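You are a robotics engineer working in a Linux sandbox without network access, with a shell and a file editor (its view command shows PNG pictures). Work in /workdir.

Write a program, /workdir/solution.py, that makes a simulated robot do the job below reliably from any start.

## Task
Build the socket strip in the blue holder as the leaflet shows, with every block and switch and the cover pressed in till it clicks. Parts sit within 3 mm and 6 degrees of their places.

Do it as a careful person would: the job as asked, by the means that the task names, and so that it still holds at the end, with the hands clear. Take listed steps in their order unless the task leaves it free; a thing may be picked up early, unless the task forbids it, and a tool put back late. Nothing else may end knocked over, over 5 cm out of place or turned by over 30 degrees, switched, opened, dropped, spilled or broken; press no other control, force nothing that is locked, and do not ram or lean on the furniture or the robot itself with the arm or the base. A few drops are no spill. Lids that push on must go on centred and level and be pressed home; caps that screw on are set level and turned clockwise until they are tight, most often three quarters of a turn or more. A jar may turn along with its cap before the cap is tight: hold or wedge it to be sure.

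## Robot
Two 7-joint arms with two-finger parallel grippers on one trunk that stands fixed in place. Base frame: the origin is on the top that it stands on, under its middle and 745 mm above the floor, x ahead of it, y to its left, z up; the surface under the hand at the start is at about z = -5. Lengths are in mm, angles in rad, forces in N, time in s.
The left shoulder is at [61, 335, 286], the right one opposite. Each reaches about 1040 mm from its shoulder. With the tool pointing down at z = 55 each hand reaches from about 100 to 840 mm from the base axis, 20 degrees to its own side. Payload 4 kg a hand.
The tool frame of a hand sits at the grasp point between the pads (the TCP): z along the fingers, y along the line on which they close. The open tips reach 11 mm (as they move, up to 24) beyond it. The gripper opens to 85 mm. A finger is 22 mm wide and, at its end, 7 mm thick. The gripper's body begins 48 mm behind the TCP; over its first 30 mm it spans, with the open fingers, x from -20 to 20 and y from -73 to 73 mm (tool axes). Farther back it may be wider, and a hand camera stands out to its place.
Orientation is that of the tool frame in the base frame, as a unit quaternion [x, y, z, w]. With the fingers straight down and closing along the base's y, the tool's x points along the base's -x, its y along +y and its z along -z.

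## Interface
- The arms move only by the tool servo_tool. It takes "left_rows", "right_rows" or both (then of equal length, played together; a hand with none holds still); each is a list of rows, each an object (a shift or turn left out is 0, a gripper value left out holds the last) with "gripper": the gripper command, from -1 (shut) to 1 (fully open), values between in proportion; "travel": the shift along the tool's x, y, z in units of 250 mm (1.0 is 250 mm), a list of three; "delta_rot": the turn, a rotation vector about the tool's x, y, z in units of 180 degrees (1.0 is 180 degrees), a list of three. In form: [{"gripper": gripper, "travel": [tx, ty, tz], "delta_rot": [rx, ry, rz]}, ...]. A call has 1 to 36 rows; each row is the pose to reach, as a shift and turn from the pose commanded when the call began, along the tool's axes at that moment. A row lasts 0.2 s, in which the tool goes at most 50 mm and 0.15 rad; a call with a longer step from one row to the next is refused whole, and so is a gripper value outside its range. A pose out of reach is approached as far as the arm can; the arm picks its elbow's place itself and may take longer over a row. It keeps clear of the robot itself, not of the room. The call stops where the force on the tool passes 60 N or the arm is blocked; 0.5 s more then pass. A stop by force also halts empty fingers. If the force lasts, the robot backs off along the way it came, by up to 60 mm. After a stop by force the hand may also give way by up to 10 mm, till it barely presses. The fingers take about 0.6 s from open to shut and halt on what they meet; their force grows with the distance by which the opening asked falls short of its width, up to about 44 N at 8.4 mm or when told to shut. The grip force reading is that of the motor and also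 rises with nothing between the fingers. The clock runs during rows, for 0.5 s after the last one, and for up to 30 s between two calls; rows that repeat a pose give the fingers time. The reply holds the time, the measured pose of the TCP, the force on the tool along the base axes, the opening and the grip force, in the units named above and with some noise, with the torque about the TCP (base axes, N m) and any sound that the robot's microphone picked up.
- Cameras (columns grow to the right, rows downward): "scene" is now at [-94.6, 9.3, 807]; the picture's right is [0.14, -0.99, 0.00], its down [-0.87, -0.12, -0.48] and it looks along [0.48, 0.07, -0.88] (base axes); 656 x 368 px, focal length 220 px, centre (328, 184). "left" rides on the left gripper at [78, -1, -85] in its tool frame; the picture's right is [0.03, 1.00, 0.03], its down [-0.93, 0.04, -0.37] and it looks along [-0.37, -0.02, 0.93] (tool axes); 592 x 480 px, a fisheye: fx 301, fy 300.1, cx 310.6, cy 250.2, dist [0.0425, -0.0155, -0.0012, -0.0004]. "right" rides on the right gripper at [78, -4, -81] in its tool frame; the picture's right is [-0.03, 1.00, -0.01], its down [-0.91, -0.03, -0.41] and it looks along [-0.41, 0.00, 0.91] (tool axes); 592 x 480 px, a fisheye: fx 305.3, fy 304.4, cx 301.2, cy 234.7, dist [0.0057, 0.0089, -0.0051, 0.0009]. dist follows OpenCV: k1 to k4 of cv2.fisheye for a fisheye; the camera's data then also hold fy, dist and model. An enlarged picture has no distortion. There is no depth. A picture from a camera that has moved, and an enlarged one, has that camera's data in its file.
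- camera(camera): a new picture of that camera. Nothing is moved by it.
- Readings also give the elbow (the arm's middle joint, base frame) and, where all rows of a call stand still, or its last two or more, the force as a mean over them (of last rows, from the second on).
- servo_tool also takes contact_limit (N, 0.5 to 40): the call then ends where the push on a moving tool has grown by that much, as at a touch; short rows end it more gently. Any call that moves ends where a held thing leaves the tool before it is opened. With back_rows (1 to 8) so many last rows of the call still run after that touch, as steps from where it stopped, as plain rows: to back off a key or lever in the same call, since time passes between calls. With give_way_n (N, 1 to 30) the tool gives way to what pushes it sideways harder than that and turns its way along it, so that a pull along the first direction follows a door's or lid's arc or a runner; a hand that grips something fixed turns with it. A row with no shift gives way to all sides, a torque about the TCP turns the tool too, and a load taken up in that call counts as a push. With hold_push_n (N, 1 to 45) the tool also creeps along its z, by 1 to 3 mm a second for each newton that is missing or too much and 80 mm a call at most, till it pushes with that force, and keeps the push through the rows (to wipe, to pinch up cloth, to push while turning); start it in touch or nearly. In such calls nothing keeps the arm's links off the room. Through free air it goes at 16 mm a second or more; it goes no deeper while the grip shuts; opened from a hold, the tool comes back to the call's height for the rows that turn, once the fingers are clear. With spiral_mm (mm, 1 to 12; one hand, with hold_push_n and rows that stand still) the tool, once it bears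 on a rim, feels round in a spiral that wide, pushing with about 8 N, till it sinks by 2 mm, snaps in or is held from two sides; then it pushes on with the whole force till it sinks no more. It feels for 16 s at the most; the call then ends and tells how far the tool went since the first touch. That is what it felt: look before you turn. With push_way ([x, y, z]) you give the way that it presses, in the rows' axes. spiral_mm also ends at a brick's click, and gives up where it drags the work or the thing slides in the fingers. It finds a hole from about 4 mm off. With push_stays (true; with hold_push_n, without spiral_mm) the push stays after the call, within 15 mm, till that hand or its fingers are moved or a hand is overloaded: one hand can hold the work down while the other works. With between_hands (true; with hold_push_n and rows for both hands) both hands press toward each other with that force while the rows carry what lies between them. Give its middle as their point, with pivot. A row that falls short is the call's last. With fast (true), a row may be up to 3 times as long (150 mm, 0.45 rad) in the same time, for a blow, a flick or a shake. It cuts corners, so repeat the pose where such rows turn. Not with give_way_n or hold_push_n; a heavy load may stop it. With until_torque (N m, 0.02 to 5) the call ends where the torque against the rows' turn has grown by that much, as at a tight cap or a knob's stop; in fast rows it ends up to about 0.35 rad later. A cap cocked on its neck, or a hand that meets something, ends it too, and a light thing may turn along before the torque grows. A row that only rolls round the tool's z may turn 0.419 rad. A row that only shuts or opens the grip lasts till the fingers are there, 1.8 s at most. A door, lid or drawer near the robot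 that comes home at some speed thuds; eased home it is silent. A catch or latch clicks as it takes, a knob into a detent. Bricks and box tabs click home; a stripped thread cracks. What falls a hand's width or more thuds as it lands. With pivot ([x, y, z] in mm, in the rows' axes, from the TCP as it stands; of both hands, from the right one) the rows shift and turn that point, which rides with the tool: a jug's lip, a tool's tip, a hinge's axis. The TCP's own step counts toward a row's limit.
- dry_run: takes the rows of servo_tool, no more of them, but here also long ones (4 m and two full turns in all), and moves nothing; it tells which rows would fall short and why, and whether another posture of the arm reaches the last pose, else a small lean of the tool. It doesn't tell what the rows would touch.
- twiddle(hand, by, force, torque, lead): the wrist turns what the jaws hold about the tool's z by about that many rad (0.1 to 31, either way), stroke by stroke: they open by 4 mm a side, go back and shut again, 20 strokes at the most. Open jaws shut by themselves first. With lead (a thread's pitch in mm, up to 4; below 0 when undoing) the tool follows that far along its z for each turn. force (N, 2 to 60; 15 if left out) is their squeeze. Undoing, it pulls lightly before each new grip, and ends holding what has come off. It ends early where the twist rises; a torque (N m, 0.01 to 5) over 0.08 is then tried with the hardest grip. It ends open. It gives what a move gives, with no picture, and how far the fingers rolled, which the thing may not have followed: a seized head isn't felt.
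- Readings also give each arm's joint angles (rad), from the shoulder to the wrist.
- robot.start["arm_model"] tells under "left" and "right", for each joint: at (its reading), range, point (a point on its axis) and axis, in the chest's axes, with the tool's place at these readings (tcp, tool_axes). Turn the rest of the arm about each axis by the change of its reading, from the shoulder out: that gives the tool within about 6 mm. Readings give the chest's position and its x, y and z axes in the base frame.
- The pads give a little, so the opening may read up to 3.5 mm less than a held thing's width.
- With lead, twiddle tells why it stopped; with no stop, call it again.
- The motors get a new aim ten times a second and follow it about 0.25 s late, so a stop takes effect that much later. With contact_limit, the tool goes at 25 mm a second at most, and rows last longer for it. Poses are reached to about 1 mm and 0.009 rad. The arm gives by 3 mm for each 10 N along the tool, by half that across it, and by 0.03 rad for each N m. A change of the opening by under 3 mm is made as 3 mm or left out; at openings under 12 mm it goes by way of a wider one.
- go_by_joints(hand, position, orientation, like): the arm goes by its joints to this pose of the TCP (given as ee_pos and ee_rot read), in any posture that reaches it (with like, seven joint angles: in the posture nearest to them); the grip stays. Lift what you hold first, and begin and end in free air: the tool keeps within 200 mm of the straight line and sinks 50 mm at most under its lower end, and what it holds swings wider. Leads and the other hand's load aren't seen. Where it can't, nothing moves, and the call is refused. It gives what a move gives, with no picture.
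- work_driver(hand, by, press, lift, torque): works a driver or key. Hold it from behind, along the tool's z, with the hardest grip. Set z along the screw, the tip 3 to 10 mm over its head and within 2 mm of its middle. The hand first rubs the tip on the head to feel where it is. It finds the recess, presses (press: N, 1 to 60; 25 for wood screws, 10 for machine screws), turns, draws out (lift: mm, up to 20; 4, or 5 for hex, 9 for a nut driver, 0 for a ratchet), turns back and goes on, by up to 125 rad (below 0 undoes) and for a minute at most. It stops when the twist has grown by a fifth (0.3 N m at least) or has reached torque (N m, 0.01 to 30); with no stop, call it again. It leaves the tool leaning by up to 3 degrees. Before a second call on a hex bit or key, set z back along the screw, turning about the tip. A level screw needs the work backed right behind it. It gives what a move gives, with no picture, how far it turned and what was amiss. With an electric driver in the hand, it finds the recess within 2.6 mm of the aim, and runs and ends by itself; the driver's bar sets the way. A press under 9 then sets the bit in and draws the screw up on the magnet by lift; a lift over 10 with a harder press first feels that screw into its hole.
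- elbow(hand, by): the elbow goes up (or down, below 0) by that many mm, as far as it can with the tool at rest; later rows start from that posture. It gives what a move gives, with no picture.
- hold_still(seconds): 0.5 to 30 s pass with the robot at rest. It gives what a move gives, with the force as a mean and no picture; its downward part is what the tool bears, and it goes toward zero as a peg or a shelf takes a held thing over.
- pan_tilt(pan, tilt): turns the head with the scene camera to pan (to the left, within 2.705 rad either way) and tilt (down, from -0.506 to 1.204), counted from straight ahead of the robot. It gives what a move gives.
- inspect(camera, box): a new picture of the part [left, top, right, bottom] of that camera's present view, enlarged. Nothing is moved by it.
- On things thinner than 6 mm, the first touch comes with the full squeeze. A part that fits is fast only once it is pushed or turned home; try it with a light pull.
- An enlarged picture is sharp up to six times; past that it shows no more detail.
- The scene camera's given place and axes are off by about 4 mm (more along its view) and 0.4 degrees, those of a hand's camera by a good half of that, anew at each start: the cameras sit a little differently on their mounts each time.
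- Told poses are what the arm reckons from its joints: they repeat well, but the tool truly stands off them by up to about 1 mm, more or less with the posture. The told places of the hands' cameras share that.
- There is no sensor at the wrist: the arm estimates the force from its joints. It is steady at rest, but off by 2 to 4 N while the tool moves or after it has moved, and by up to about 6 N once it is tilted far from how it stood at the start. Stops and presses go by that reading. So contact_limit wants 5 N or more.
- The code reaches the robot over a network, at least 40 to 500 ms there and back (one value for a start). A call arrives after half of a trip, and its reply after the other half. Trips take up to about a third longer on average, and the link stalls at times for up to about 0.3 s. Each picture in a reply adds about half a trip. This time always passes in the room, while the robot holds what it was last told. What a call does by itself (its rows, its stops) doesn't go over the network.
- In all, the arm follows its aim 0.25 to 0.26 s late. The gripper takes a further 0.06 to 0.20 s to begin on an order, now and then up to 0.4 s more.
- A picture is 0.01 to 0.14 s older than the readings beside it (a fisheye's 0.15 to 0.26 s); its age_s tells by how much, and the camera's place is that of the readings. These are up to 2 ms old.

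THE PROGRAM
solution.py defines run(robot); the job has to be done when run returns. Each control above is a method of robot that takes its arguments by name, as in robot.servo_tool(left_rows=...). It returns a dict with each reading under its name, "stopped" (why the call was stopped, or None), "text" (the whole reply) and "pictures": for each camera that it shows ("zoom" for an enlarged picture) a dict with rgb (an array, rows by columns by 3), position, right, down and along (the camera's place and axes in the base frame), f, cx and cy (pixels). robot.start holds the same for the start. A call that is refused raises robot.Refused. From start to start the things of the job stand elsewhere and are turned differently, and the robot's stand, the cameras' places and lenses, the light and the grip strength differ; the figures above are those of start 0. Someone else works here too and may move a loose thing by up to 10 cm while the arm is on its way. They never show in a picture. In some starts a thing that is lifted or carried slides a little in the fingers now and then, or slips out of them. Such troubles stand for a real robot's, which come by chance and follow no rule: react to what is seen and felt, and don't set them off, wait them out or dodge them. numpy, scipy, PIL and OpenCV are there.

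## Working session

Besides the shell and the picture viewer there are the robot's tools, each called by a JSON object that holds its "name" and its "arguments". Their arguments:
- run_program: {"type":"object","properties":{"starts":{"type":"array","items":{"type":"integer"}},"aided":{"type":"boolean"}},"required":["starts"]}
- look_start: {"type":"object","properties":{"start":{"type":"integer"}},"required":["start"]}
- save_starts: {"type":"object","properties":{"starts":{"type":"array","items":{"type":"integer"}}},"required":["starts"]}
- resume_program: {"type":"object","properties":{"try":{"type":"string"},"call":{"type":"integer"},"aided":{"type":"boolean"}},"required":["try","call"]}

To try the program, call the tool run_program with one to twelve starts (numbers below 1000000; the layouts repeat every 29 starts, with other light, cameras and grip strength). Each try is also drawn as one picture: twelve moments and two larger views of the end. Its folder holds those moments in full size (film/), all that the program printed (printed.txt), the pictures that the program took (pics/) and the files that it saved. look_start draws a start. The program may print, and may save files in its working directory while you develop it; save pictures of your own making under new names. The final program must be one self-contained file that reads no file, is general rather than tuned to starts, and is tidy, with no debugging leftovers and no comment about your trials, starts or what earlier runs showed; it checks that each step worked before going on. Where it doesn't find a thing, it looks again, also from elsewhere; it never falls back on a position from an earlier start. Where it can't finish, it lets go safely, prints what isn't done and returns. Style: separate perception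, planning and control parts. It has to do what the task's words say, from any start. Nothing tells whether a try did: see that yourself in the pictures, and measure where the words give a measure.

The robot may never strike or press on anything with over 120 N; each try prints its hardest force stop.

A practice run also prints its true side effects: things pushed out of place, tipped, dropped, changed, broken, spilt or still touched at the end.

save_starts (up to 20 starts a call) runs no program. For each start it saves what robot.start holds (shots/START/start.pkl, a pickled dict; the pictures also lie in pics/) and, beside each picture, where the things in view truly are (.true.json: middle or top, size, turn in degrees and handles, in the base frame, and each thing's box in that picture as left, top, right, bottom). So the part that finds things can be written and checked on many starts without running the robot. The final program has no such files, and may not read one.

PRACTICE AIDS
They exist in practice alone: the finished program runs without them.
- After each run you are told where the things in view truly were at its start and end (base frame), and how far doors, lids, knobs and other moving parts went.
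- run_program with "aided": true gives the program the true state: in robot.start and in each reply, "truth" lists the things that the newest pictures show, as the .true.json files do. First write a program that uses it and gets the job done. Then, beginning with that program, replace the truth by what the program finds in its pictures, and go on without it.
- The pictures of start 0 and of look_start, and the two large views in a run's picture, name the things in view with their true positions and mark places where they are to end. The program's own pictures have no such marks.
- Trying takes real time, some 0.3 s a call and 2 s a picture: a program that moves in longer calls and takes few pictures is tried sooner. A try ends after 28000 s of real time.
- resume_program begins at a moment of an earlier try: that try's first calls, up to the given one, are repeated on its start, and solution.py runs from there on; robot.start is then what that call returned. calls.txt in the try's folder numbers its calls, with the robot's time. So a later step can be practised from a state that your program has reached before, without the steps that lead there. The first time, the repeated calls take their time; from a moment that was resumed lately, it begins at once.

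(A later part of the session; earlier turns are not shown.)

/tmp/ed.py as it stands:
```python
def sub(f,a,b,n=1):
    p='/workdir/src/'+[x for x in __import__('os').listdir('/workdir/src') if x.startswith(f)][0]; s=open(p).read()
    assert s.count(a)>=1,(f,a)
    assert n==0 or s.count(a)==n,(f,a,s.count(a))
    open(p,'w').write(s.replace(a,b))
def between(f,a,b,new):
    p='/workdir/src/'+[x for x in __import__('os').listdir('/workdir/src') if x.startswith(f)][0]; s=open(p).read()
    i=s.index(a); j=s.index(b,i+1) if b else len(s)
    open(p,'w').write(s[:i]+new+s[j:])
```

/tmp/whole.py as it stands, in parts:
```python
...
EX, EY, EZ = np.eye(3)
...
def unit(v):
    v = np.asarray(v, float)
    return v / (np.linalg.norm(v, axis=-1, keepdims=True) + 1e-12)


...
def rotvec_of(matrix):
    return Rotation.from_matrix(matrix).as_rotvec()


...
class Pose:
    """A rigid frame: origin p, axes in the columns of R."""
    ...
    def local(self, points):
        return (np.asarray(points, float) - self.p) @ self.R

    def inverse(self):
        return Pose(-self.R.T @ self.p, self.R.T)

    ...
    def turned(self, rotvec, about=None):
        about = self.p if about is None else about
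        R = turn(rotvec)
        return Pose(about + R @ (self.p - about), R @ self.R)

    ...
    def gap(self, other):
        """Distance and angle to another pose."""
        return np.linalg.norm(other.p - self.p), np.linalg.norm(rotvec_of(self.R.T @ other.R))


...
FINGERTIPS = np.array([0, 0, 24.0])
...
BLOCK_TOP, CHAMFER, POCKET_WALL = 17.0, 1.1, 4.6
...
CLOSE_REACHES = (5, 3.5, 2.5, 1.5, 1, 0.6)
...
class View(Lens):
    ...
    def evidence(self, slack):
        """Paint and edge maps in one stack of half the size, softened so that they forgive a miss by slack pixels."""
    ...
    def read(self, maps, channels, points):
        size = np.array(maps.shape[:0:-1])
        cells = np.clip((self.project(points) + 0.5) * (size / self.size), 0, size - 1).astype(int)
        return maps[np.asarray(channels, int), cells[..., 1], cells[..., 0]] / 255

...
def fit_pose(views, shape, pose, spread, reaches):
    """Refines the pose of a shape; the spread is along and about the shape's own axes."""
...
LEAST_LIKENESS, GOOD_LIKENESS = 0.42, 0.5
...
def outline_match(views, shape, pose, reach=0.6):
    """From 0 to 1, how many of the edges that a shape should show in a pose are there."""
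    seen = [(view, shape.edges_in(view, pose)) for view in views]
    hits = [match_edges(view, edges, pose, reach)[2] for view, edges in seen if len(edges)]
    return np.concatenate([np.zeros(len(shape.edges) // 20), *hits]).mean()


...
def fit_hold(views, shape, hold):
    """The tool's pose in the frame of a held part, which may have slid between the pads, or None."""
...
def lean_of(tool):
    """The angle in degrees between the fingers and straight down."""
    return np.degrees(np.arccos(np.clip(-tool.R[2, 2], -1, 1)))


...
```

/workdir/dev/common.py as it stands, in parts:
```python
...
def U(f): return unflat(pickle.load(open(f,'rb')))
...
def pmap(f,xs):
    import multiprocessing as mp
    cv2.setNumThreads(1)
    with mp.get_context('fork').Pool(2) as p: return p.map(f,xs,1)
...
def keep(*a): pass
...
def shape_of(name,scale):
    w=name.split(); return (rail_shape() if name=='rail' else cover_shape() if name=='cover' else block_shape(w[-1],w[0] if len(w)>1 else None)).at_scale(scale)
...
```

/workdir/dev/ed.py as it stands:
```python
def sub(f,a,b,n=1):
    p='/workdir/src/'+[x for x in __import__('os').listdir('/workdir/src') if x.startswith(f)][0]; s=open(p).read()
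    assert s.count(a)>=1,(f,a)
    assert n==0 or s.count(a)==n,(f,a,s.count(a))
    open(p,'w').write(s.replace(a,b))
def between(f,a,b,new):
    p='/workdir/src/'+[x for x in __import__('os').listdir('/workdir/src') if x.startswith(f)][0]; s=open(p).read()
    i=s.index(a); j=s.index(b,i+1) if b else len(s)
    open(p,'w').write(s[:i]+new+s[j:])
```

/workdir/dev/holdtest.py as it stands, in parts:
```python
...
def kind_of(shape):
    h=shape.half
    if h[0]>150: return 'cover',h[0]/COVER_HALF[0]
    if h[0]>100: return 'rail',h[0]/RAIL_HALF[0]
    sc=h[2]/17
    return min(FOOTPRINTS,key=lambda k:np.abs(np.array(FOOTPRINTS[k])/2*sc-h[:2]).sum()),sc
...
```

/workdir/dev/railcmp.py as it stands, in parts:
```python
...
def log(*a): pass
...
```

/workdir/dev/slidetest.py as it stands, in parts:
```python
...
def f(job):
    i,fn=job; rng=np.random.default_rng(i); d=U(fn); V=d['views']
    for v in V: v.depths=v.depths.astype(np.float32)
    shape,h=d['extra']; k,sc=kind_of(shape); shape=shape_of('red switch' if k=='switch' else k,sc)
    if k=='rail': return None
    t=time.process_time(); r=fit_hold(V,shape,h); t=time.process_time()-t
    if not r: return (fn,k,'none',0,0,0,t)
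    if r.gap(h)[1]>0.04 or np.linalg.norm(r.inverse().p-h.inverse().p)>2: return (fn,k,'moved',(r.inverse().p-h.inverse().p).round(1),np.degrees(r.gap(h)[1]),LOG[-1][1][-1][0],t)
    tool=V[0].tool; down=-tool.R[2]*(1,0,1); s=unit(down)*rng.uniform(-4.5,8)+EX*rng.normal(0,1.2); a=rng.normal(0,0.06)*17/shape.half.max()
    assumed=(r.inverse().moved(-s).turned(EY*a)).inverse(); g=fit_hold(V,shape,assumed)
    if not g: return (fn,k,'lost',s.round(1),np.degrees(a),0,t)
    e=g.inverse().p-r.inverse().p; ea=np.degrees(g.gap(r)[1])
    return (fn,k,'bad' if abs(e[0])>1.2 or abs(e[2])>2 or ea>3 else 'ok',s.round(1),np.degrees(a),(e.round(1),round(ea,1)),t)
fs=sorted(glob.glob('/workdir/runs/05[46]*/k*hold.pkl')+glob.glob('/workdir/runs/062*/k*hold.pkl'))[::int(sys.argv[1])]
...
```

```bash
cd /workdir && cat > dev/realslides.py <<'E'
# what real slides look like: wide search on the views whose nominal hold fits poorly
exec(open('/workdir/dev/holdtest.py').read().split('def f(fn)')[0])
def f(fn):
    d=U(fn); V=d['views']
    if not V: return None
    for v in V: v.depths=v.depths.astype(np.float32)
    shape,hold=d['extra']; k,sc=kind_of(shape); shape=shape_of('red switch' if k=='switch' else k,sc)
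    if k in('rail',): return None
    across,tool=np.abs(hold.R[:,1]),V[0].tool; down=unit(-tool.R[2]*(1,0,1)); side=np.cross(EY,down)
    def fit(slack,shift,angle):
        spread=[*np.maximum(slack*(1-across),0.2),*(0.001+across*slack/np.linalg.norm(shape.half))]
        start=tool@Pose(shift).turned(EY*angle,FINGERTIPS)@hold.inverse()
        pose=fit_pose(V,shape,start,spread,CLOSE_REACHES[-2 if slack<1 else 2:])[0]
        return outline_match(V,shape,pose,0.3),pose
    s0,p0=fit(0.3,0*EX,0); s1,p1=fit(2,0*EX,0)
    if s0>0.72 and s0>s1-0.05: return None
    s,p=max([fit(2,down*a+side*b,c*17/shape.half.max()) for a,b,c in product((-3,0,3,6,9,12),(-4,0,4),(0,.2,-.2))],key=lambda f:f[0])
    sl=tool.local(p(hold(FINGERTIPS)))-FINGERTIPS
    if s<s0+0.1: return None
    return f"{fn[14:-8]} {k:8s} ax{across.argmax()} lean{lean_of(tool):3.0f} s0 {s0:.2f} s1 {s1:.2f} s {s:.2f} down {sl@down:5.1f} side {sl@side:5.1f} ang {np.degrees(rotvec_of(tool.R.T@p.R@hold.R)[1]):5.1f}"
fs=sorted(glob.glob('/workdir/runs/05[1246]*/k*hold.pkl')+glob.glob('/workdir/runs/062*/k*hold.pkl')+glob.glob('/workdir/runs/049*/k*hold.pkl'))
out=[o for o in pmap(f,fs) if o]; print(len(fs),len(out))
for o in sorted(out,key=lambda o:o.split()[1]): print(o)
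E
time python dev/realslides.py
```

```text
1813 266
049_start101/k029 breaker  ax1 lean 50 s0 0.54 s1 0.74 s 0.75 down  -1.5 side   0.6 ang   0.3
049_start105/k030 breaker  ax1 lean 50 s0 0.27 s1 0.78 s 0.82 down   1.8 side   0.2 ang  -0.0
049_start105/k047 breaker  ax0 lean 50 s0 0.69 s1 0.83 s 0.84 down  -0.9 side   3.2 ang   1.4
049_start109/k030 breaker  ax1 lean 10 s0 0.45 s1 0.76 s 0.76 down  -1.3 side  -0.1 ang   0.1
049_start110/k037 breaker  ax1 lean 50 s0 0.54 s1 0.75 s 0.76 down  -3.0 side  -0.7 ang   0.7
049_start110/k039 breaker  ax1 lean  0 s0 0.51 s1 0.81 s 0.81 down  -0.4 side   1.4 ang   0.4
049_start111/k035 breaker  ax1 lean 50 s0 0.57 s1 0.79 s 0.79 down  -2.2 side  -1.2 ang   0.4
051_start113/k028 breaker  ax1 lean 50 s0 0.63 s1 0.80 s 0.82 down  -2.5 side  -1.2 ang   0.3
051_start114/k030 breaker  ax1 lean 10 s0 0.71 s1 0.81 s 0.81 down  -1.3 side   0.7 ang   0.2
051_start123/k029 breaker  ax1 lean 50 s0 0.41 s1 0.63 s 0.65 down  -1.6 side  -0.5 ang   3.2
052_start117/k027 breaker  ax1 lean 10 s0 0.61 s1 0.65 s 0.77 down   2.6 side  -0.1 ang  -0.3
052_start146/k028 breaker  ax1 lean 10 s0 0.65 s1 0.81 s 0.81 down  -0.3 side   1.8 ang   0.6
052_start180/k066 breaker  ax1 lean 27 s0 0.38 s1 0.52 s 0.61 down  -3.5 side   2.5 ang  -0.4
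054_start125/k025 breaker  ax1 lean 20 s0 0.35 s1 0.72 s 0.72 down  -1.3 side  -0.5 ang   0.2
056_start140/k026 breaker  ax1 lean 10 s0 0.45 s1 0.52 s 0.64 down  -0.9 side  -0.4 ang   0.4
056_start140/k028 breaker  ax1 lean 50 s0 0.49 s1 0.72 s 0.74 down   0.0 side  -1.1 ang  -0.3
056_start142/k028 breaker  ax1 lean  0 s0 0.31 s1 0.63 s 0.63 down  -1.3 side  -0.4 ang   0.1
056_start147/k029 breaker  ax1 lean 50 s0 0.47 s1 0.72 s 0.72 down  -1.6 side  -1.2 ang   0.4
062_start154/k025 breaker  ax2 lean 27 s0 0.53 s1 0.78 s 0.79 down  -1.9 side   1.5 ang  -0.0
062_start154/k027 breaker  ax1 lean 50 s0 0.54 s1 0.78 s 0.78 down  -3.1 side  -1.4 ang  -0.1
062_start156/k027 breaker  ax1 lean 20 s0 0.53 s1 0.67 s 0.76 down   1.7 side   0.3 ang   0.2
062_start156/k031 breaker  ax0 lean 10 s0 0.63 s1 0.78 s 0.81 down  -1.0 side  -0.3 ang   0.4
062_start159/k029 breaker  ax1 lean 50 s0 0.50 s1 0.76 s 0.77 down  -2.1 side  -1.4 ang   0.1
062_start160/k030 breaker  ax1 lean 63 s0 0.49 s1 0.65 s 0.65 down  -1.7 side  -1.6 ang   0.7
062_start164/k032 breaker  ax0 lean 10 s0 0.74 s1 0.86 s 0.87 down  -0.6 side   1.7 ang   0.5
049_start109/k090 charger  ax1 lean 50 s0 0.57 s1 0.74 s 0.75 down  -0.8 side   0.9 ang  -0.1
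051_start118/k099 charger  ax1 lean 50 s0 0.42 s1 0.83 s 0.83 down   1.8 side  -0.8 ang  -0.5
051_start118/k101 charger  ax1 lean  0 s0 0.75 s1 0.85 s 0.86 down  -1.8 side   1.3 ang   0.1
051_start119/k101 charger  ax1 lean 50 s0 0.58 s1 0.82 s 0.83 down   1.0 side   0.3 ang   0.9
051_start119/k103 charger  ax1 lean  0 s0 0.52 s1 0.88 s 0.88 down   1.1 side   0.8 ang   0.1
051_start120/k087 charger  ax1 lean 50 s0 0.44 s1 0.87 s 0.87 down  -0.4 side  -0.9 ang   0.4
051_start123/k100 charger  ax1 lean 40 s0 0.65 s1 0.78 s 0.78 down  -0.9 side   1.1 ang   0.2
052_start151/k104 charger  ax1 lean 57 s0 0.73 s1 0.89 s 0.89 down   0.2 side   2.0 ang   3.8
052_start175/k088 charger  ax1 lean 27 s0 0.38 s1 0.84 s 0.84 down   0.6 side   1.3 ang   0.1
054_start132/k104 charger  ax1 lean 50 s0 0.35 s1 0.83 s 0.83 down  -1.0 side  -1.8 ang  -0.1
054_start135/k089 charger  ax1 lean  0 s0 0.43 s1 0.85 s 0.85 down  -2.0 side   0.5 ang  -0.1
056_start142/k088 charger  ax1 lean 50 s0 0.33 s1 0.87 s 0.88 down  -1.1 side   1.0 ang   0.4
056_start145/k088 charger  ax1 lean 10 s0 0.42 s1 0.87 s 0.87 down   0.1 side   1.4 ang   0.3
062_start152/k093 charger  ax1 lean 50 s0 0.49 s1 0.83 s 0.83 down  -0.6 side  -0.8 ang   0.6
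062_start158/k098 charger  ax1 lean 50 s0 0.54 s1 0.85 s 0.85 down  -1.4 side  -1.3 ang   0.3
062_start160/k096 charger  ax1 lean 50 s0 0.44 s1 0.84 s 0.84 down  -0.5 side  -0.8 ang   0.4
062_start163/k093 charger  ax1 lean 50 s0 0.51 s1 0.88 s 0.88 down  -0.9 side  -1.3 ang  -0.2
051_start118/k105 cover    ax1 lean 10 s0 0.53 s1 0.74 s 0.75 down  -0.4 side  -1.5 ang  -0.0
052_start117/k104 cover    ax1 lean 20 s0 0.39 s1 0.82 s 0.82 down  -1.0 side   0.1 ang  -0.6
052_start151/k114 cover    ax1 lean 27 s0 0.54 s1 0.70 s 0.72 down   0.9 side  -3.1 ang   0.1
052_start151/k118 cover    ax1 lean 40 s0 0.29 s1 0.28 s 0.51 down   5.9 side  -2.2 ang   3.2
052_start151/k121 cover    ax1 lean 27 s0 0.30 s1 0.28 s 0.51 down   1.3 side  -1.0 ang   3.1
054_start151/k096 cover    ax1 lean 27 s0 0.27 s1 0.30 s 0.67 down   1.6 side  -3.5 ang   2.8
056_start140/k092 cover    ax1 lean  0 s0 0.54 s1 0.66 s 0.66 down  -0.7 side  -0.4 ang  -0.3
056_start143/k103 cover    ax1 lean  0 s0 0.57 s1 0.69 s 0.69 down   0.1 side   0.9 ang   0.1
062_start152/k099 cover    ax1 lean  0 s0 0.64 s1 0.75 s 0.76 down  -0.9 side  -0.5 ang  -0.2
062_start158/k104 cover    ax1 lean 20 s0 0.58 s1 0.69 s 0.69 down  -0.4 side   0.9 ang   0.1
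062_start160/k102 cover    ax1 lean  0 s0 0.61 s1 0.71 s 0.71 down  -1.1 side   1.1 ang  -0.0
051_start116/k020 fuse     ax1 lean 63 s0 0.37 s1 0.83 s 0.83 down  -0.7 side  -1.8 ang   0.1
051_start116/k022 fuse     ax1 lean  0 s0 0.59 s1 0.87 s 0.87 down  -1.4 side  -0.2 ang  -0.0
052_start115/k022 fuse     ax1 lean 50 s0 0.31 s1 0.89 s 0.89 down  -0.6 side   2.2 ang   3.3
052_start144/k022 fuse     ax1 lean 50 s0 0.41 s1 0.87 s 0.87 down  -1.3 side  -1.2 ang   0.3
052_start151/k020 fuse     ax1 lean 63 s0 0.35 s1 0.77 s 0.78 down   0.1 side   1.1 ang   0.1
052_start175/k022 fuse     ax1 lean  0 s0 0.32 s1 0.84 s 0.84 down   1.3 side   1.0 ang   0.2
052_start180/k038 fuse     ax1 lean 63 s0 0.50 s1 0.62 s 0.63 down   3.9 side   4.8 ang   9.8
052_start180/k040 fuse     ax1 lean 27 s0 0.51 s1 0.66 s 0.70 down   3.4 side -10.0 ang  -5.3
052_start180/k044 fuse     ax1 lean 27 s0 0.50 s1 0.57 s 0.69 down   2.4 side -11.4 ang  -5.0
052_start180/k048 fuse     ax1 lean 27 s0 0.51 s1 0.58 s 0.70 down  -3.5 side   2.5 ang  -0.4
052_start180/k052 fuse     ax1 lean 27 s0 0.46 s1 0.54 s 0.70 down   1.9 side -10.3 ang  -4.2
052_start180/k056 fuse     ax1 lean 27 s0 0.50 s1 0.69 s 0.69 down  -3.1 side   2.7 ang  -0.3
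054_start125/k019 fuse     ax1 lean 50 s0 0.34 s1 0.85 s 0.85 down   0.1 side  -1.2 ang  -0.0
054_start126/k027 fuse     ax1 lean  0 s0 0.45 s1 0.82 s 0.85 down   2.8 side   0.3 ang   0.3
054_start129/k022 fuse     ax1 lean 20 s0 0.29 s1 0.81 s 0.82 down  -1.1 side  -0.8 ang  -0.6
054_start130/k027 fuse     ax1 lean 50 s0 0.51 s1 0.85 s 0.86 down  -1.4 side  -1.4 ang   0.2
054_start130/k029 fuse     ax1 lean  0 s0 0.50 s1 0.82 s 0.87 down   2.5 side  -0.1 ang  -0.1
054_start132/k021 fuse     ax1 lean 50 s0 0.65 s1 0.68 s 0.82 down  -1.1 side   2.6 ang  -2.1
054_start132/k023 fuse     ax1 lean 20 s0 0.62 s1 0.86 s 0.87 down  -1.6 side   0.7 ang   0.3
054_start135/k021 fuse     ax1 lean 50 s0 0.54 s1 0.54 s 0.78 down  -0.6 side   1.5 ang  -0.7
056_start147/k022 fuse     ax1 lean 50 s0 0.42 s1 0.88 s 0.88 down  -0.7 side  -1.3 ang  -0.2
062_start154/k019 fuse     ax1 lean 50 s0 0.35 s1 0.87 s 0.87 down  -1.3 side  -1.5 ang   0.1
062_start160/k024 fuse     ax1 lean 50 s0 0.42 s1 0.86 s 0.87 down  -0.6 side  -1.0 ang   0.0
049_start106/k034 lamp     ax0 lean 50 s0 0.53 s1 0.82 s 0.82 down  -2.2 side  -1.2 ang   0.8
049_start108/k038 lamp     ax1 lean 27 s0 0.61 s1 0.81 s 0.81 down  -0.2 side  -0.7 ang  -0.5
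049_start110/k045 lamp     ax1 lean 63 s0 0.58 s1 0.76 s 0.76 down  -3.0 side  -1.6 ang   0.7
049_start111/k042 lamp     ax1 lean 50 s0 0.49 s1 0.77 s 0.81 down  -2.5 side  -1.6 ang   0.1
051_start118/k037 lamp     ax0 lean 50 s0 0.51 s1 0.84 s 0.85 down  -3.5 side  -2.0 ang   0.4
051_start123/k040 lamp     ax1 lean 63 s0 0.65 s1 0.79 s 0.79 down  -2.7 side  -2.0 ang   0.5
052_start115/k036 lamp     ax1 lean 57 s0 0.75 s1 0.85 s 0.85 down  -1.4 side  -1.3 ang   0.2
052_start117/k033 lamp     ax1 lean 50 s0 0.63 s1 0.80 s 0.85 down  -3.3 side  -0.8 ang  -0.1
052_start144/k036 lamp     ax0 lean 57 s0 0.70 s1 0.83 s 0.83 down  -3.0 side  -1.7 ang   0.9
052_start146/k034 lamp     ax1 lean 50 s0 0.74 s1 0.84 s 0.85 down  -3.0 side  -0.2 ang   0.6
052_start175/k033 lamp     ax0 lean 50 s0 0.55 s1 0.84 s 0.84 down  -1.3 side  -1.1 ang   0.6
052_start180/k071 lamp     ax0 lean 50 s0 0.71 s1 0.63 s 0.83 down  -0.8 side   0.2 ang  -0.6
054_start125/k034 lamp     ax0 lean 57 s0 0.46 s1 0.75 s 0.76 down  -2.0 side  -2.2 ang   0.4
054_start125/k036 lamp     ax1 lean  0 s0 0.59 s1 0.76 s 0.78 down  -0.7 side  -0.6 ang   0.1
054_start130/k043 lamp     ax1 lean 50 s0 0.45 s1 0.68 s 0.68 down  -1.7 side  -0.9 ang   0.4
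054_start132/k038 lamp     ax1 lean 50 s0 0.47 s1 0.59 s 0.84 down  -2.1 side  -2.4 ang   0.3
054_start135/k037 lamp     ax1 lean  0 s0 0.59 s1 0.78 s 0.78 down  -1.5 side  -0.3 ang   0.5
056_start137/k039 lamp     ax1 lean 50 s0 0.63 s1 0.64 s 0.84 down  -2.1 side  -1.4 ang   0.0
056_start137/k041 lamp     ax1 lean  0 s0 0.69 s1 0.77 s 0.83 down  -1.9 side   1.9 ang  -0.2
056_start138/k036 lamp     ax1 lean 50 s0 0.57 s1 0.78 s 0.78 down   0.8 side  -0.3 ang  -0.4
056_start140/k037 lamp     ax1 lean  0 s0 0.49 s1 0.78 s 0.79 down  -1.7 side  -0.2 ang  -0.1
056_start145/k036 lamp     ax1 lean 63 s0 0.67 s1 0.75 s 0.81 down  -2.8 side  -1.2 ang   0.8
056_start147/k038 lamp     ax1 lean 50 s0 0.53 s1 0.83 s 0.85 down  -2.4 side  -1.3 ang   0.5
056_start148/k039 lamp     ax1 lean 57 s0 0.63 s1 0.82 s 0.83 down  -0.4 side  -1.2 ang   0.7
056_start149/k035 lamp     ax1 lean 10 s0 0.64 s1 0.76 s 0.78 down  -1.6 side  -0.2 ang  -0.7
062_start153/k043 lamp     ax1 lean 50 s0 0.69 s1 0.75 s 0.81 down  -2.6 side  -1.1 ang   0.3
062_start154/k034 lamp     ax1 lean 57 s0 0.60 s1 0.83 s 0.86 down  -2.8 side  -1.9 ang   0.7
062_start154/k036 lamp     ax1 lean  0 s0 0.49 s1 0.78 s 0.78 down  -0.7 side  -0.9 ang  -0.1
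062_start158/k034 lamp     ax1 lean 50 s0 0.55 s1 0.85 s 0.85 down  -2.6 side  -1.6 ang   0.5
062_start160/k039 lamp     ax1 lean 50 s0 0.49 s1 0.58 s 0.83 down  -1.9 side  -1.9 ang  -0.1
062_start164/k038 lamp     ax1 lean 50 s0 0.61 s1 0.78 s 0.81 down  -2.2 side  -1.4 ang   0.3
049_start106/k014 mains    ax1 lean 50 s0 0.66 s1 0.57 s 0.80 down  -1.4 side   0.9 ang  -0.0
051_start122/k014 mains    ax1 lean 20 s0 0.30 s1 0.39 s 0.71 down   3.9 side  -0.6 ang   0.3
052_start117/k012 mains    ax1 lean 50 s0 0.57 s1 0.58 s 0.69 down   0.0 side   0.4 ang  -2.5
052_start180/k014 mains    ax1 lean 20 s0 0.37 s1 0.52 s 0.56 down   3.9 side  -6.8 ang   7.8
052_start180/k022 mains    ax0 lean 20 s0 0.27 s1 0.42 s 0.48 down   6.3 side  -9.1 ang   9.8
052_start180/k030 mains    ax0 lean 50 s0 0.49 s1 0.59 s 0.61 down   1.0 side   4.6 ang  -0.7
052_start180/k032 mains    ax0 lean 27 s0 0.29 s1 0.44 s 0.46 down   4.0 side  -8.8 ang  10.5
054_start126/k016 mains    ax2 lean 40 s0 0.54 s1 0.84 s 0.84 down   0.7 side   1.2 ang  -0.3
054_start127/k015 mains    ax1 lean 10 s0 0.42 s1 0.76 s 0.77 down  -0.5 side   2.1 ang   0.4
054_start127/k017 mains    ax1 lean 50 s0 0.37 s1 0.82 s 0.82 down   2.5 side  -2.2 ang  -1.6
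054_start129/k013 mains    ax1 lean 50 s0 0.60 s1 0.73 s 0.74 down   2.7 side  -0.1 ang  -0.4
054_start131/k014 mains    ax1 lean 50 s0 0.45 s1 0.81 s 0.81 down   0.3 side  -1.0 ang  -0.4
054_start132/k014 mains    ax1 lean 50 s0 0.43 s1 0.77 s 0.77 down  -1.3 side  -1.3 ang   0.1
054_start180/k012 mains    ax1 lean 50 s0 0.59 s1 0.71 s 0.77 down  -0.6 side   0.3 ang   0.7
056_start137/k012 mains    ax2 lean 40 s0 0.40 s1 0.35 s 0.75 down   2.9 side  -1.5 ang   0.7
056_start149/k014 mains    ax1 lean 20 s0 0.43 s1 0.69 s 0.70 down   0.0 side  -1.0 ang  -0.3
062_start153/k016 mains    ax1 lean 10 s0 0.39 s1 0.70 s 0.73 down   1.5 side   0.6 ang   0.5
062_start156/k014 mains    ax1 lean 50 s0 0.46 s1 0.81 s 0.81 down   1.4 side  -2.0 ang  -2.4
062_start157/k012 mains    ax1 lean 57 s0 0.32 s1 0.70 s 0.70 down   0.1 side  -1.6 ang  -0.0
062_start161/k016 mains    ax1 lean 10 s0 0.34 s1 0.68 s 0.69 down   2.6 side   0.5 ang   1.2
062_start164/k015 mains    ax1 lean 10 s0 0.67 s1 0.78 s 0.78 down  -0.7 side   1.6 ang   0.2
062_start164/k017 mains    ax1 lean 50 s0 0.54 s1 0.77 s 0.77 down   1.1 side   0.1 ang   0.5
049_start105/k071 outlet   ax1 lean  0 s0 0.60 s1 0.72 s 0.73 down   0.4 side   1.0 ang  -0.1
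049_start109/k052 outlet   ax1 lean 20 s0 0.48 s1 0.76 s 0.77 down   0.3 side   1.7 ang   0.1
051_start113/k056 outlet   ax1 lean  0 s0 0.52 s1 0.77 s 0.77 down   2.3 side   0.4 ang  -0.1
051_start116/k043 outlet   ax1 lean 20 s0 0.41 s1 0.41 s 0.76 down   3.1 side   0.7 ang   0.6
051_start118/k042 outlet   ax1 lean 10 s0 0.39 s1 0.42 s 0.72 down   4.0 side   0.5 ang  -1.0
051_start120/k040 outlet   ax1 lean 20 s0 0.42 s1 0.46 s 0.77 down   3.2 side   1.2 ang   0.4
051_start120/k052 outlet   ax0 lean 20 s0 0.64 s1 0.80 s 0.81 down  -1.2 side   0.4 ang   0.4
052_start115/k049 outlet   ax0 lean 20 s0 0.37 s1 0.65 s 0.81 down  -1.7 side  -0.7 ang  -0.2
052_start151/k040 outlet   ax0 lean 10 s0 0.37 s1 0.67 s 0.79 down   2.4 side   1.0 ang  -0.0
052_start151/k044 outlet   ax1 lean 20 s0 0.50 s1 0.72 s 0.77 down   1.6 side   0.5 ang   3.5
052_start175/k046 outlet   ax0 lean 10 s0 0.37 s1 0.68 s 0.79 down   2.9 side   0.5 ang   0.5
054_start129/k056 outlet   ax0 lean  0 s0 0.43 s1 0.76 s 0.76 down   0.1 side  -1.3 ang  -0.3
054_start131/k047 outlet   ax0 lean 20 s0 0.46 s1 0.77 s 0.77 down  -0.9 side  -0.7 ang  -0.4
054_start132/k043 outlet   ax1 lean 27 s0 0.48 s1 0.76 s 0.76 down  -0.5 side   1.0 ang  -0.1
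054_start151/k049 outlet   ax1 lean 20 s0 0.36 s1 0.53 s 0.77 down   2.9 side   0.5 ang   5.3
054_start180/k043 outlet   ax0 lean 10 s0 0.67 s1 0.80 s 0.80 down  -0.6 side  -0.8 ang   0.4
056_start136/k049 outlet   ax1 lean  0 s0 0.44 s1 0.77 s 0.77 down  -1.8 side  -0.6 ang   0.4
056_start137/k057 outlet   ax1 lean  0 s0 0.40 s1 0.72 s 0.72 down  -0.3 side  -1.0 ang  -0.1
056_start143/k049 outlet   ax1 lean  0 s0 0.42 s1 0.50 s 0.77 down   4.5 side   0.1 ang  -0.5
056_start148/k048 outlet   ax0 lean 10 s0 0.52 s1 0.79 s 0.79 down  -1.2 side  -0.3 ang   0.0
062_start155/k042 outlet   ax1 lean  0 s0 0.34 s1 0.66 s 0.79 down   3.9 side   0.3 ang  -0.5
062_start155/k057 outlet   ax1 lean 50 s0 0.46 s1 0.68 s 0.69 down   2.0 side   1.4 ang  -3.3
062_start160/k052 outlet   ax1 lean  0 s0 0.48 s1 0.77 s 0.77 down  -0.8 side  -1.0 ang  -0.3
062_start161/k056 outlet   ax0 lean  0 s0 0.42 s1 0.84 s 0.84 down  -1.7 side  -0.8 ang  -0.3
049_start101/k071 switch   ax1 lean 50 s0 0.56 s1 0.81 s 0.81 down   1.0 side   1.5 ang  -1.8
049_start102/k076 switch   ax1 lean 50 s0 0.71 s1 0.82 s 0.83 down  -2.4 side  -1.0 ang   0.5
049_start104/k075 switch   ax1 lean 50 s0 0.43 s1 0.74 s 0.79 down  -0.9 side  -0.2 ang  -1.8
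049_start104/k084 switch   ax1 lean 50 s0 0.57 s1 0.81 s 0.84 down  -1.3 side   1.5 ang  -2.7
049_start105/k087 switch   ax1 lean 50 s0 0.38 s1 0.79 s 0.82 down   0.5 side  -1.7 ang  -2.5
049_start105/k094 switch   ax1 lean 50 s0 0.63 s1 0.65 s 0.83 down   0.3 side   0.8 ang  -0.2
049_start108/k079 switch   ax1 lean 50 s0 0.40 s1 0.59 s 0.83 down  -1.6 side   1.3 ang   0.1
049_start108/k088 switch   ax1 lean 50 s0 0.65 s1 0.84 s 0.84 down  -0.8 side   0.5 ang   0.2
049_start109/k082 switch   ax1 lean 50 s0 0.49 s1 0.70 s 0.83 down   1.0 side   2.3 ang   4.2
049_start111/k064 switch   ax1 lean 50 s0 0.69 s1 0.78 s 0.79 down  -0.7 side   1.2 ang  -1.2
049_start111/k085 switch   ax1 lean 40 s0 0.54 s1 0.72 s 0.73 down  -0.9 side  -0.2 ang  -5.6
051_start112/k070 switch   ax1 lean 63 s0 0.28 s1 0.85 s 0.85 down  -2.0 side  -3.5 ang   0.6
051_start112/k072 switch   ax1 lean 10 s0 0.68 s1 0.83 s 0.83 down  -3.1 side   1.9 ang  -0.3
051_start113/k068 switch   ax1 lean 63 s0 0.70 s1 0.82 s 0.83 down  -3.1 side  -1.2 ang   0.8
051_start113/k070 switch   ax1 lean  0 s0 0.69 s1 0.78 s 0.79 down  -2.3 side   1.0 ang  -0.8
051_start116/k065 switch   ax1 lean 50 s0 0.32 s1 0.63 s 0.79 down  -1.4 side  -2.4 ang  -0.0
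051_start116/k067 switch   ax1 lean 10 s0 0.35 s1 0.79 s 0.81 down  -3.2 side  -0.3 ang  -0.3
051_start116/k079 switch   ax1 lean 40 s0 0.70 s1 0.78 s 0.81 down  -0.6 side   1.4 ang  -0.6
051_start117/k068 switch   ax1 lean 10 s0 0.49 s1 0.60 s 0.79 down   1.6 side   0.5 ang  -0.2
051_start117/k080 switch   ax1 lean 63 s0 0.58 s1 0.83 s 0.84 down  -1.4 side   0.5 ang   2.5
051_start117/k087 switch   ax1 lean 50 s0 0.69 s1 0.82 s 0.82 down  -2.2 side  -0.3 ang   0.0
051_start118/k061 switch   ax1 lean 50 s0 0.64 s1 0.84 s 0.84 down   0.5 side  -0.5 ang   0.4
051_start119/k080 switch   ax1 lean 50 s0 0.51 s1 0.84 s 0.84 down  -2.0 side  -1.5 ang   0.5
051_start119/k089 switch   ax0 lean 10 s0 0.68 s1 0.80 s 0.80 down  -2.8 side   1.3 ang  -0.4
051_start120/k059 switch   ax1 lean  0 s0 0.69 s1 0.80 s 0.80 down  -1.7 side   1.4 ang  -0.1
051_start120/k073 switch   ax1 lean 50 s0 0.44 s1 0.81 s 0.81 down  -2.0 side  -2.0 ang   0.6
051_start120/k080 switch   ax1 lean 50 s0 0.51 s1 0.72 s 0.72 down  -0.7 side   0.2 ang   0.4
051_start121/k064 switch   ax1 lean 50 s0 0.60 s1 0.84 s 0.84 down  -2.5 side  -1.2 ang   0.3
051_start121/k078 switch   ax1 lean 50 s0 0.38 s1 0.81 s 0.81 down  -0.3 side  -1.3 ang   0.2
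051_start123/k064 switch   ax1 lean 50 s0 0.42 s1 0.82 s 0.82 down  -2.1 side  -1.6 ang   0.1
051_start123/k076 switch   ax0 lean 50 s0 0.60 s1 0.80 s 0.80 down  -2.0 side  -1.0 ang   0.1
051_start123/k083 switch   ax1 lean 50 s0 0.69 s1 0.82 s 0.82 down  -1.9 side  -1.1 ang   0.3
052_start115/k067 switch   ax1 lean 50 s0 0.50 s1 0.85 s 0.86 down  -1.6 side  -1.3 ang  -0.5
052_start117/k067 switch   ax1 lean 50 s0 0.72 s1 0.83 s 0.83 down  -2.0 side  -0.2 ang   0.2
052_start122/k072 switch   ax0 lean 10 s0 0.66 s1 0.82 s 0.84 down  -2.2 side   0.6 ang  -1.5
052_start122/k077 switch   ax1 lean 50 s0 0.44 s1 0.72 s 0.79 down   2.1 side   3.0 ang   1.4
052_start124/k072 switch   ax0 lean  0 s0 0.71 s1 0.83 s 0.83 down  -1.8 side   1.2 ang  -0.9
052_start124/k079 switch   ax0 lean  0 s0 0.63 s1 0.77 s 0.77 down  -1.8 side   0.4 ang  -1.2
052_start144/k067 switch   ax1 lean 50 s0 0.69 s1 0.74 s 0.81 down  -2.5 side  -1.1 ang   0.6
052_start146/k067 switch   ax1 lean 50 s0 0.60 s1 0.85 s 0.85 down  -1.7 side   0.6 ang   0.4
052_start146/k069 switch   ax1 lean 27 s0 0.75 s1 0.86 s 0.86 down  -1.1 side   1.9 ang  -1.2
052_start151/k084 switch   ax1 lean 57 s0 0.72 s1 0.83 s 0.84 down  -1.4 side  -0.5 ang   2.4
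052_start151/k086 switch   ax0 lean 10 s0 0.69 s1 0.81 s 0.81 down  -2.4 side   1.0 ang  -0.6
052_start175/k065 switch   ax1 lean 50 s0 0.72 s1 0.84 s 0.84 down  -1.9 side  -0.5 ang   0.5
052_start175/k067 switch   ax1 lean 27 s0 0.50 s1 0.64 s 0.85 down   1.8 side   1.3 ang  -0.5
052_start175/k072 switch   ax1 lean 50 s0 0.41 s1 0.85 s 0.85 down  -2.1 side  -1.8 ang  -0.3
054_start125/k058 switch   ax1 lean  0 s0 0.63 s1 0.80 s 0.82 down  -1.9 side   0.3 ang  -0.7
054_start125/k063 switch   ax1 lean 63 s0 0.69 s1 0.85 s 0.85 down  -2.9 side  -2.1 ang   0.5
054_start125/k082 switch   ax1 lean 50 s0 0.67 s1 0.78 s 0.79 down  -0.8 side   1.3 ang  -0.4
054_start126/k068 switch   ax1 lean 50 s0 0.51 s1 0.54 s 0.83 down  -0.7 side   4.2 ang   4.4
054_start128/k071 switch   ax1 lean 50 s0 0.73 s1 0.84 s 0.84 down  -2.5 side  -1.4 ang   0.3
054_start128/k073 switch   ax0 lean 10 s0 0.51 s1 0.64 s 0.67 down  -2.5 side   2.2 ang  -1.5
054_start129/k070 switch   ax0 lean 10 s0 0.66 s1 0.77 s 0.77 down  -1.6 side   0.7 ang  -1.3
054_start129/k075 switch   ax1 lean  0 s0 0.42 s1 0.84 s 0.84 down   1.0 side   0.7 ang  -0.5
054_start130/k084 switch   ax1 lean 50 s0 0.74 s1 0.85 s 0.85 down  -1.1 side  -1.0 ang   0.1
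054_start130/k096 switch   ax0 lean  0 s0 0.71 s1 0.82 s 0.82 down  -3.1 side   1.5 ang  -0.9
054_start131/k079 switch   ax1 lean 50 s0 0.60 s1 0.81 s 0.81 down  -1.2 side   0.3 ang   0.0
054_start132/k060 switch   ax1 lean 50 s0 0.52 s1 0.84 s 0.84 down  -3.0 side  -2.0 ang   0.3
054_start132/k069 switch   ax1 lean 50 s0 0.53 s1 0.84 s 0.84 down  -3.3 side  -1.8 ang   0.4
054_start132/k078 switch   ax1 lean 50 s0 0.68 s1 0.79 s 0.80 down  -2.9 side  -1.4 ang   0.3
054_start132/k080 switch   ax0 lean  0 s0 0.57 s1 0.60 s 0.68 down  -2.5 side   1.2 ang  -0.8
054_start132/k085 switch   ax2 lean 10 s0 0.75 s1 0.82 s 0.86 down  -1.8 side   1.7 ang   0.4
054_start132/k087 switch   ax1 lean 50 s0 0.61 s1 0.82 s 0.83 down  -2.3 side  -1.1 ang   0.4
054_start132/k089 switch   ax0 lean 10 s0 0.73 s1 0.84 s 0.85 down  -4.0 side   1.0 ang  -0.3
054_start132/k093 switch   ax0 lean 10 s0 0.70 s1 0.81 s 0.82 down  -3.3 side   2.4 ang  -0.9
054_start135/k064 switch   ax1 lean 50 s0 0.72 s1 0.84 s 0.84 down  -1.8 side  -0.9 ang   0.2
054_start135/k066 switch   ax1 lean 10 s0 0.68 s1 0.81 s 0.82 down  -1.9 side   1.9 ang  -1.0
054_start135/k071 switch   ax1 lean 33 s0 0.53 s1 0.74 s 0.74 down  -1.2 side   0.6 ang   0.0
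054_start135/k075 switch   ax0 lean  0 s0 0.62 s1 0.76 s 0.76 down  -3.2 side   1.1 ang  -0.9
054_start151/k071 switch   ax0 lean 10 s0 0.58 s1 0.72 s 0.84 down   1.3 side   1.7 ang   0.8
054_start151/k078 switch   ax0 lean  0 s0 0.64 s1 0.81 s 0.81 down   0.1 side   1.3 ang   0.0
054_start151/k085 switch   ax0 lean  0 s0 0.58 s1 0.68 s 0.71 down  -2.2 side   0.7 ang  -0.7
054_start180/k102 switch   ax1 lean 63 s0 0.45 s1 0.81 s 0.83 down  -0.6 side  -2.1 ang   0.1
054_start180/k104 switch   ax1 lean 20 s0 0.73 s1 0.85 s 0.85 down  -2.2 side   1.0 ang  -0.5
056_start136/k060 switch   ax1 lean 50 s0 0.71 s1 0.79 s 0.82 down  -1.8 side  -0.5 ang   0.3
056_start136/k069 switch   ax1 lean 10 s0 0.44 s1 0.83 s 0.84 down  -2.6 side   0.6 ang  -0.6
056_start136/k078 switch   ax0 lean  0 s0 0.67 s1 0.82 s 0.85 down  -2.6 side   0.9 ang   0.0
056_start137/k083 switch   ax1 lean 50 s0 0.47 s1 0.83 s 0.83 down   0.6 side  -0.9 ang  -0.9
056_start140/k066 switch   ax0 lean 10 s0 0.67 s1 0.82 s 0.83 down  -2.6 side   1.5 ang  -1.2
056_start140/k073 switch   ax0 lean 10 s0 0.72 s1 0.82 s 0.82 down  -2.2 side   1.0 ang  -0.6
056_start143/k072 switch   ax1 lean 50 s0 0.41 s1 0.76 s 0.76 down   1.1 side   0.9 ang   0.9
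056_start145/k074 switch   ax1 lean 20 s0 0.40 s1 0.81 s 0.81 down  -0.8 side   1.4 ang   0.2
056_start147/k064 switch   ax1 lean 50 s0 0.51 s1 0.83 s 0.83 down  -0.7 side  -0.9 ang   0.1
056_start148/k061 switch   ax1 lean 63 s0 0.37 s1 0.71 s 0.75 down   1.0 side  -1.1 ang   0.5
056_start148/k075 switch   ax1 lean 50 s0 0.60 s1 0.78 s 0.80 down  -1.2 side  -1.3 ang   0.2
056_start148/k082 switch   ax1 lean 50 s0 0.69 s1 0.80 s 0.80 down  -1.8 side  -1.4 ang   0.2
056_start148/k084 switch   ax0 lean 10 s0 0.67 s1 0.82 s 0.83 down  -2.4 side   0.5 ang  -0.8
056_start149/k058 switch   ax1 lean  0 s0 0.45 s1 0.74 s 0.77 down   2.6 side  -0.9 ang   0.0
056_start149/k063 switch   ax1 lean 50 s0 0.43 s1 0.81 s 0.82 down  -1.6 side   1.5 ang   2.2
056_start149/k071 switch   ax0 lean 50 s0 0.65 s1 0.81 s 0.81 down  -2.1 side  -0.6 ang   0.2
056_start149/k087 switch   ax1 lean 40 s0 0.49 s1 0.70 s 0.70 down   0.4 side   1.7 ang  -1.2
062_start153/k083 switch   ax1 lean 63 s0 0.71 s1 0.83 s 0.83 down  -2.8 side  -1.2 ang   1.0
062_start154/k058 switch   ax1 lean  0 s0 0.68 s1 0.79 s 0.79 down  -2.8 side   1.5 ang  -0.6
062_start154/k083 switch   ax0 lean  0 s0 0.68 s1 0.82 s 0.82 down   1.4 side   0.4 ang  -0.6
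062_start157/k054 switch   ax1 lean 57 s0 0.70 s1 0.85 s 0.85 down  -2.5 side  -0.4 ang   0.2
062_start157/k066 switch   ax1 lean 50 s0 0.71 s1 0.85 s 0.85 down  -2.3 side  -0.5 ang   0.1
062_start157/k073 switch   ax1 lean 50 s0 0.74 s1 0.84 s 0.85 down  -1.4 side  -1.3 ang   0.6
062_start157/k084 switch   ax1 lean  0 s0 0.36 s1 0.48 s 0.68 down   2.0 side   1.4 ang  -1.1
062_start158/k065 switch   ax1 lean 63 s0 0.69 s1 0.82 s 0.83 down  -3.0 side  -2.3 ang   0.8
062_start158/k067 switch   ax0 lean 10 s0 0.72 s1 0.84 s 0.84 down  -3.6 side   2.3 ang  -0.5
062_start158/k071 switch   ax0 lean  0 s0 0.67 s1 0.76 s 0.78 down  -2.5 side   0.6 ang  -1.1
062_start158/k084 switch   ax0 lean  0 s0 0.54 s1 0.77 s 0.77 down  -2.7 side   0.6 ang  -1.0
062_start158/k091 switch   ax1 lean 50 s0 0.60 s1 0.84 s 0.84 down  -1.5 side  -1.3 ang   0.3
062_start159/k076 switch   ax1 lean 50 s0 0.40 s1 0.80 s 0.81 down  -2.0 side  -1.6 ang   0.0
062_start159/k084 switch   ax1 lean 27 s0 0.37 s1 0.80 s 0.83 down  -2.1 side   1.2 ang   1.0
062_start159/k086 switch   ax1 lean 50 s0 0.41 s1 0.81 s 0.83 down  -3.0 side  -2.0 ang  -0.0
062_start160/k089 switch   ax1 lean 50 s0 0.66 s1 0.83 s 0.83 down  -2.0 side  -1.1 ang   0.4
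062_start160/k091 switch   ax0 lean  0 s0 0.70 s1 0.84 s 0.85 down  -1.8 side   0.9 ang  -0.8
062_start163/k070 switch   ax1 lean 50 s0 0.42 s1 0.80 s 0.80 down   0.7 side   1.1 ang  -1.3
062_start163/k086 switch   ax1 lean 50 s0 0.48 s1 0.84 s 0.84 down  -1.5 side  -1.4 ang  -0.4
062_start164/k070 switch   ax0 lean 10 s0 0.65 s1 0.85 s 0.85 down  -1.3 side   2.7 ang  -0.7
062_start164/k075 switch   ax1 lean 33 s0 0.52 s1 0.75 s 0.75 down  -1.2 side   1.1 ang  -0.1
062_start164/k077 switch   ax1 lean 50 s0 0.69 s1 0.83 s 0.84 down  -2.2 side  -1.2 ang   0.4
real	1m46.186s
user	3m19.404s
sys	0m2.567s
```

```bash
cd /workdir && cat > dev/holdstats.py <<'E'
exec(open('/workdir/dev/holdtest.py').read().split('def f(fn)')[0])
def f(fn):
    d=U(fn); V=d['views']
    if not V: return None
    for v in V: v.depths=v.depths.astype(np.float32)
    shape,hold=d['extra']; k,sc=kind_of(shape); shape=shape_of('red switch' if k=='switch' else k,sc)
    if k in('rail',): return None
    tool=V[0].tool; h=fit_hold(V,shape,hold)
    if not h: return None
    sl=h.inverse().p-hold.inverse().p; los=unit((hold.inverse().p-tool.local(V[0].camera.p))*(1,0,1)); down=unit(-tool.R[2]*(1,0,1))
    return k,sl@los,sl@np.cross(EY,los),sl@down,sl@np.cross(EY,down),np.degrees(h.gap(hold)[1]),lean_of(tool)
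fs=sorted(glob.glob('/workdir/runs/05[46]*/k*hold.pkl')+glob.glob('/workdir/runs/062*/k*hold.pkl'))
out=[o for o in pmap(f,fs) if o]
for k in sorted({o[0] for o in out}):
    a=np.array([o[1:] for o in out if o[0]==k]); a=a[a[:,-1]<30,:-1]; print(f'{k:8s}',len(a),'los,perp,down,side,ang mean',a.mean(0),'sd',a.std(0),'|side|>1.5:',(np.abs(a[:,3])>1.5).sum(),'ang>3:',(a[:,4]>3).sum())
E
time python dev/holdstats.py; cat runs/05[46]*/log.txt runs/062*/log.txt | grep -o "SETBACK.*" | sed -E 's/(red|green|blue|yellow) //; s/;.*//' | cut -c1-70 | sort | uniq -c | sort -rn | head -20; for f in runs/05[46]*/log.txt runs/062*/log.txt; do awk '/ -- /{p=$NF} /groped/{print p}' $f; done | sort | uniq -c
```

```text
breaker  49 los,perp,down,side,ang mean [-0.3  -0.18 -0.33  0.08  0.29] sd [0.52 0.54 0.56 0.51 0.24] |side|>1.5: 2 ang>3: 0
charger  41 los,perp,down,side,ang mean [-0.43 -0.05 -0.35  0.23  0.19] sd [0.38 0.46 0.39 0.46 0.13] |side|>1.5: 1 ang>3: 0
cover    33 los,perp,down,side,ang mean [-0.08  0.18  0.    0.13  0.27] sd [0.93 0.49 0.7  0.8  0.46] |side|>1.5: 1 ang>3: 0
fuse     43 los,perp,down,side,ang mean [-0.11 -0.12 -0.16  0.02  0.3 ] sd [0.55 0.58 0.7  0.39 0.22] |side|>1.5: 0 ang>3: 0
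lamp     42 los,perp,down,side,ang mean [-0.18 -0.29 -0.32 -0.13  0.29] sd [0.39 0.47 0.5  0.35 0.21] |side|>1.5: 0 ang>3: 0
mains    45 los,perp,down,side,ang mean [-0.36 -0.02 -0.29  0.24  0.26] sd [0.56 0.63 0.66 0.52 0.23] |side|>1.5: 2 ang>3: 0
outlet   135 los,perp,down,side,ang mean [-0.59 -0.1  -0.51  0.29  0.27] sd [0.68 0.62 0.76 0.52 0.68] |side|>1.5: 1 ang>3: 1
switch   180 los,perp,down,side,ang mean [-0.56 -0.14 -0.53  0.24  0.4 ] sd [0.98 0.54 0.96 0.56 0.39] |side|>1.5: 6 ang>3: 1
     10 SETBACK the leaflet cannot be read
      9 SETBACK the left arm fell short: stopped (left hand): the held thing l
      9 SETBACK no way to bring the rail to its seat
      8 SETBACK the mains is nowhere to be seen
      5 SETBACK the right arm fell short: stopped (right hand): the held thing
      5 SETBACK no room to put the switch in
      4 SETBACK the fingers missed the outlet
      3 SETBACK the right arm fell short: out of reach
      2 SETBACK the switch is not where it was
      2 SETBACK the left arm fell short: stopped in row 4 (left hand): the hel
      2 SETBACK the fingers missed the switch
      2 SETBACK the fingers missed the mains
      2 SETBACK the fingers missed the fuse
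      1 SETBACK the switch does not go home
      1 SETBACK the right arm fell short: stopped in row 4 (right hand): the h
      1 SETBACK the rail does not go in
      1 SETBACK the rail does not go home
      1 SETBACK the outlet does not go home
      1 SETBACK the left arm fell short: stopped in row 8 (left hand): the for
      1 SETBACK the left arm fell short: stopped in row 5 (left hand): the hel
      1 cover
     33 fuse
     33 lamp
     13 rail
      2 switch
real	0m52.049s
user	1m40.295s
sys	0m1.328s
```

```bash
cd /workdir && python - <<'E'
p='dev/slidetest.py'; s=open(p).read()
s=s.replace("s=unit(down)*rng.uniform(-4.5,8)+EX*rng.normal(0,1.2)","down=unit(down); side=np.cross(EY,down); s=down*rng.uniform(-2,10)+side*rng.normal(0,1.2)")
s=s.replace("e=g.inverse().p-r.inverse().p; ea","e=np.array([side,down])@(g.inverse().p-r.inverse().p); s=np.array([side,down])@s; ea")
s=s.replace("'bad' if abs(e[0])>1.2 or abs(e[2])>2 or ea>3 else 'ok'","'awful' if abs(e[0])>2.5 or abs(e[1])>4.5 or ea>5*17/shape.half.max() else 'bad' if abs(e[0])>1.3 or abs(e[1])>2.5 or ea>3 else 'ok'")
open(p,'w').write(s)
E
python dev/slidetest.py 2 2>&1 | tail -8
python - <<'E'
exec(open('/workdir/dev/ed.py').read())
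between('35','def fit_hold(',None,'''def fit_hold(views, shape, hold):
    """The tool's pose in the frame of a held part, which may have slid and swung between the pads, or None.

    Its weight draws it straight down, so any other move needs more evidence."""
    across, tool, fits = np.abs(hold.R[:, 1]), views[0].tool, []
    keep('hold', views, (shape, hold))  #dbg
    down = unit(tool.R[2] * (-1, 0, -1))
    slides = [*np.outer(range(-2, 13, 2), down), *np.outer((3, -3), np.cross(EY, down))]
    angles = np.array([0, 3, -3] + [9, -9] * int(shape.long)) / shape.half.max()
    for slack, slide, angle in [(0.3, 0 * down, 0), *product([2], slides, angles)]:
        spread = [*np.maximum(slack * (1 - across), 0.2), *(0.001 + across * slack / np.linalg.norm(shape.half))]
        start = tool @ Pose(slide).turned(EY * angle, FINGERTIPS) @ hold.inverse()
        pose = fit_pose(views, shape, start, spread, CLOSE_REACHES[-2 if slack < 1 else 2:])[0]
        moved = tool.local(pose(hold(FINGERTIPS))) - FINGERTIPS
        astray = np.linalg.norm(moved - down * max(0.0, moved @ down)) + BLOCK_TOP * tool.gap(pose @ hold)[1]
        bonus = 0.1 if slack < 1 else 0.03 - 0.015 * astray
        fits.append((outline_match(views, shape, pose, 0.3) + bonus, pose.inverse() @ tool))
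    log('hold', [(round(float(s), 2), (h.inverse().p - hold.inverse().p).round(1).tolist(), round(float(np.degrees(rotvec_of(h.R.T @ hold.R)[1])), 1)) for s, h in [fits[0], max(fits[1:], key=lambda f: f[0])]])  #dbg
    score, hold = max(fits, key=lambda fit: fit[0])
    return hold if score > LEAST_LIKENESS else None


''')
E
time python dev/slidetest.py 2 awful lost 2>&1 | cut -c1-130
```

```text
breaker {'ok': 29, 'awful': 8, 'bad': 3, 'moved': 4} t 0.08
charger {'ok': 35, 'awful': 4, 'bad': 2} t 0.09
cover {'awful': 2, 'ok': 5, 'lost': 5} t 0.41
fuse {'ok': 31, 'awful': 3, 'moved': 2, 'bad': 1} t 0.09
lamp {'ok': 23, 'bad': 9, 'moved': 4, 'awful': 3} t 0.07
mains {'ok': 35, 'moved': 4, 'bad': 2, 'awful': 1} t 0.11
outlet {'ok': 52, 'bad': 8, 'moved': 3, 'awful': 4} t 0.12
switch {'ok': 88, 'awful': 24, 'bad': 26, 'moved': 22} t 0.09
breaker {'ok': 37, 'awful': 2, 'bad': 2, 'moved': 3} t 0.17
charger {'ok': 40, 'bad': 1} t 0.19
cover {'ok': 11, 'awful': 1} t 0.83
fuse {'ok': 35, 'bad': 2} t 0.18
lamp {'ok': 30, 'bad': 5, 'moved': 4} t 0.14
mains {'ok': 38, 'moved': 4} t 0.22
outlet {'ok': 64, 'moved': 3} t 0.24
switch {'ok': 124, 'bad': 16, 'moved': 17, 'awful': 3} t 0.18
054_start126/k093 switch awful [-3.6  3.9] 4.3 (array([ 1.1, -5.3]), np.float64(0.5))
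054_start129/k101 cover awful [0.1 1.7] -0.7 (array([0.3, 1. ]), np.float64(0.5))
054_start132/k029 breaker awful [0.6 0.9] -2.3 (array([2.6, 0.1]), np.float64(0.4))
054_start132/k093 switch awful [0.7 8.1] -2.1 (array([ 2.5, -3.2]), np.float64(1.4))
062_start155/k082 switch awful [-0.7  0.5] 4.4 (array([ 0.6, -0.4]), np.float64(5.4))
062_start156/k029 breaker awful [ 1.4 -0.3] 6.1 (array([-1.2,  0.7]), np.float64(5.0))
real	1m31.914s
user	3m0.831s
sys	0m0.640s
```

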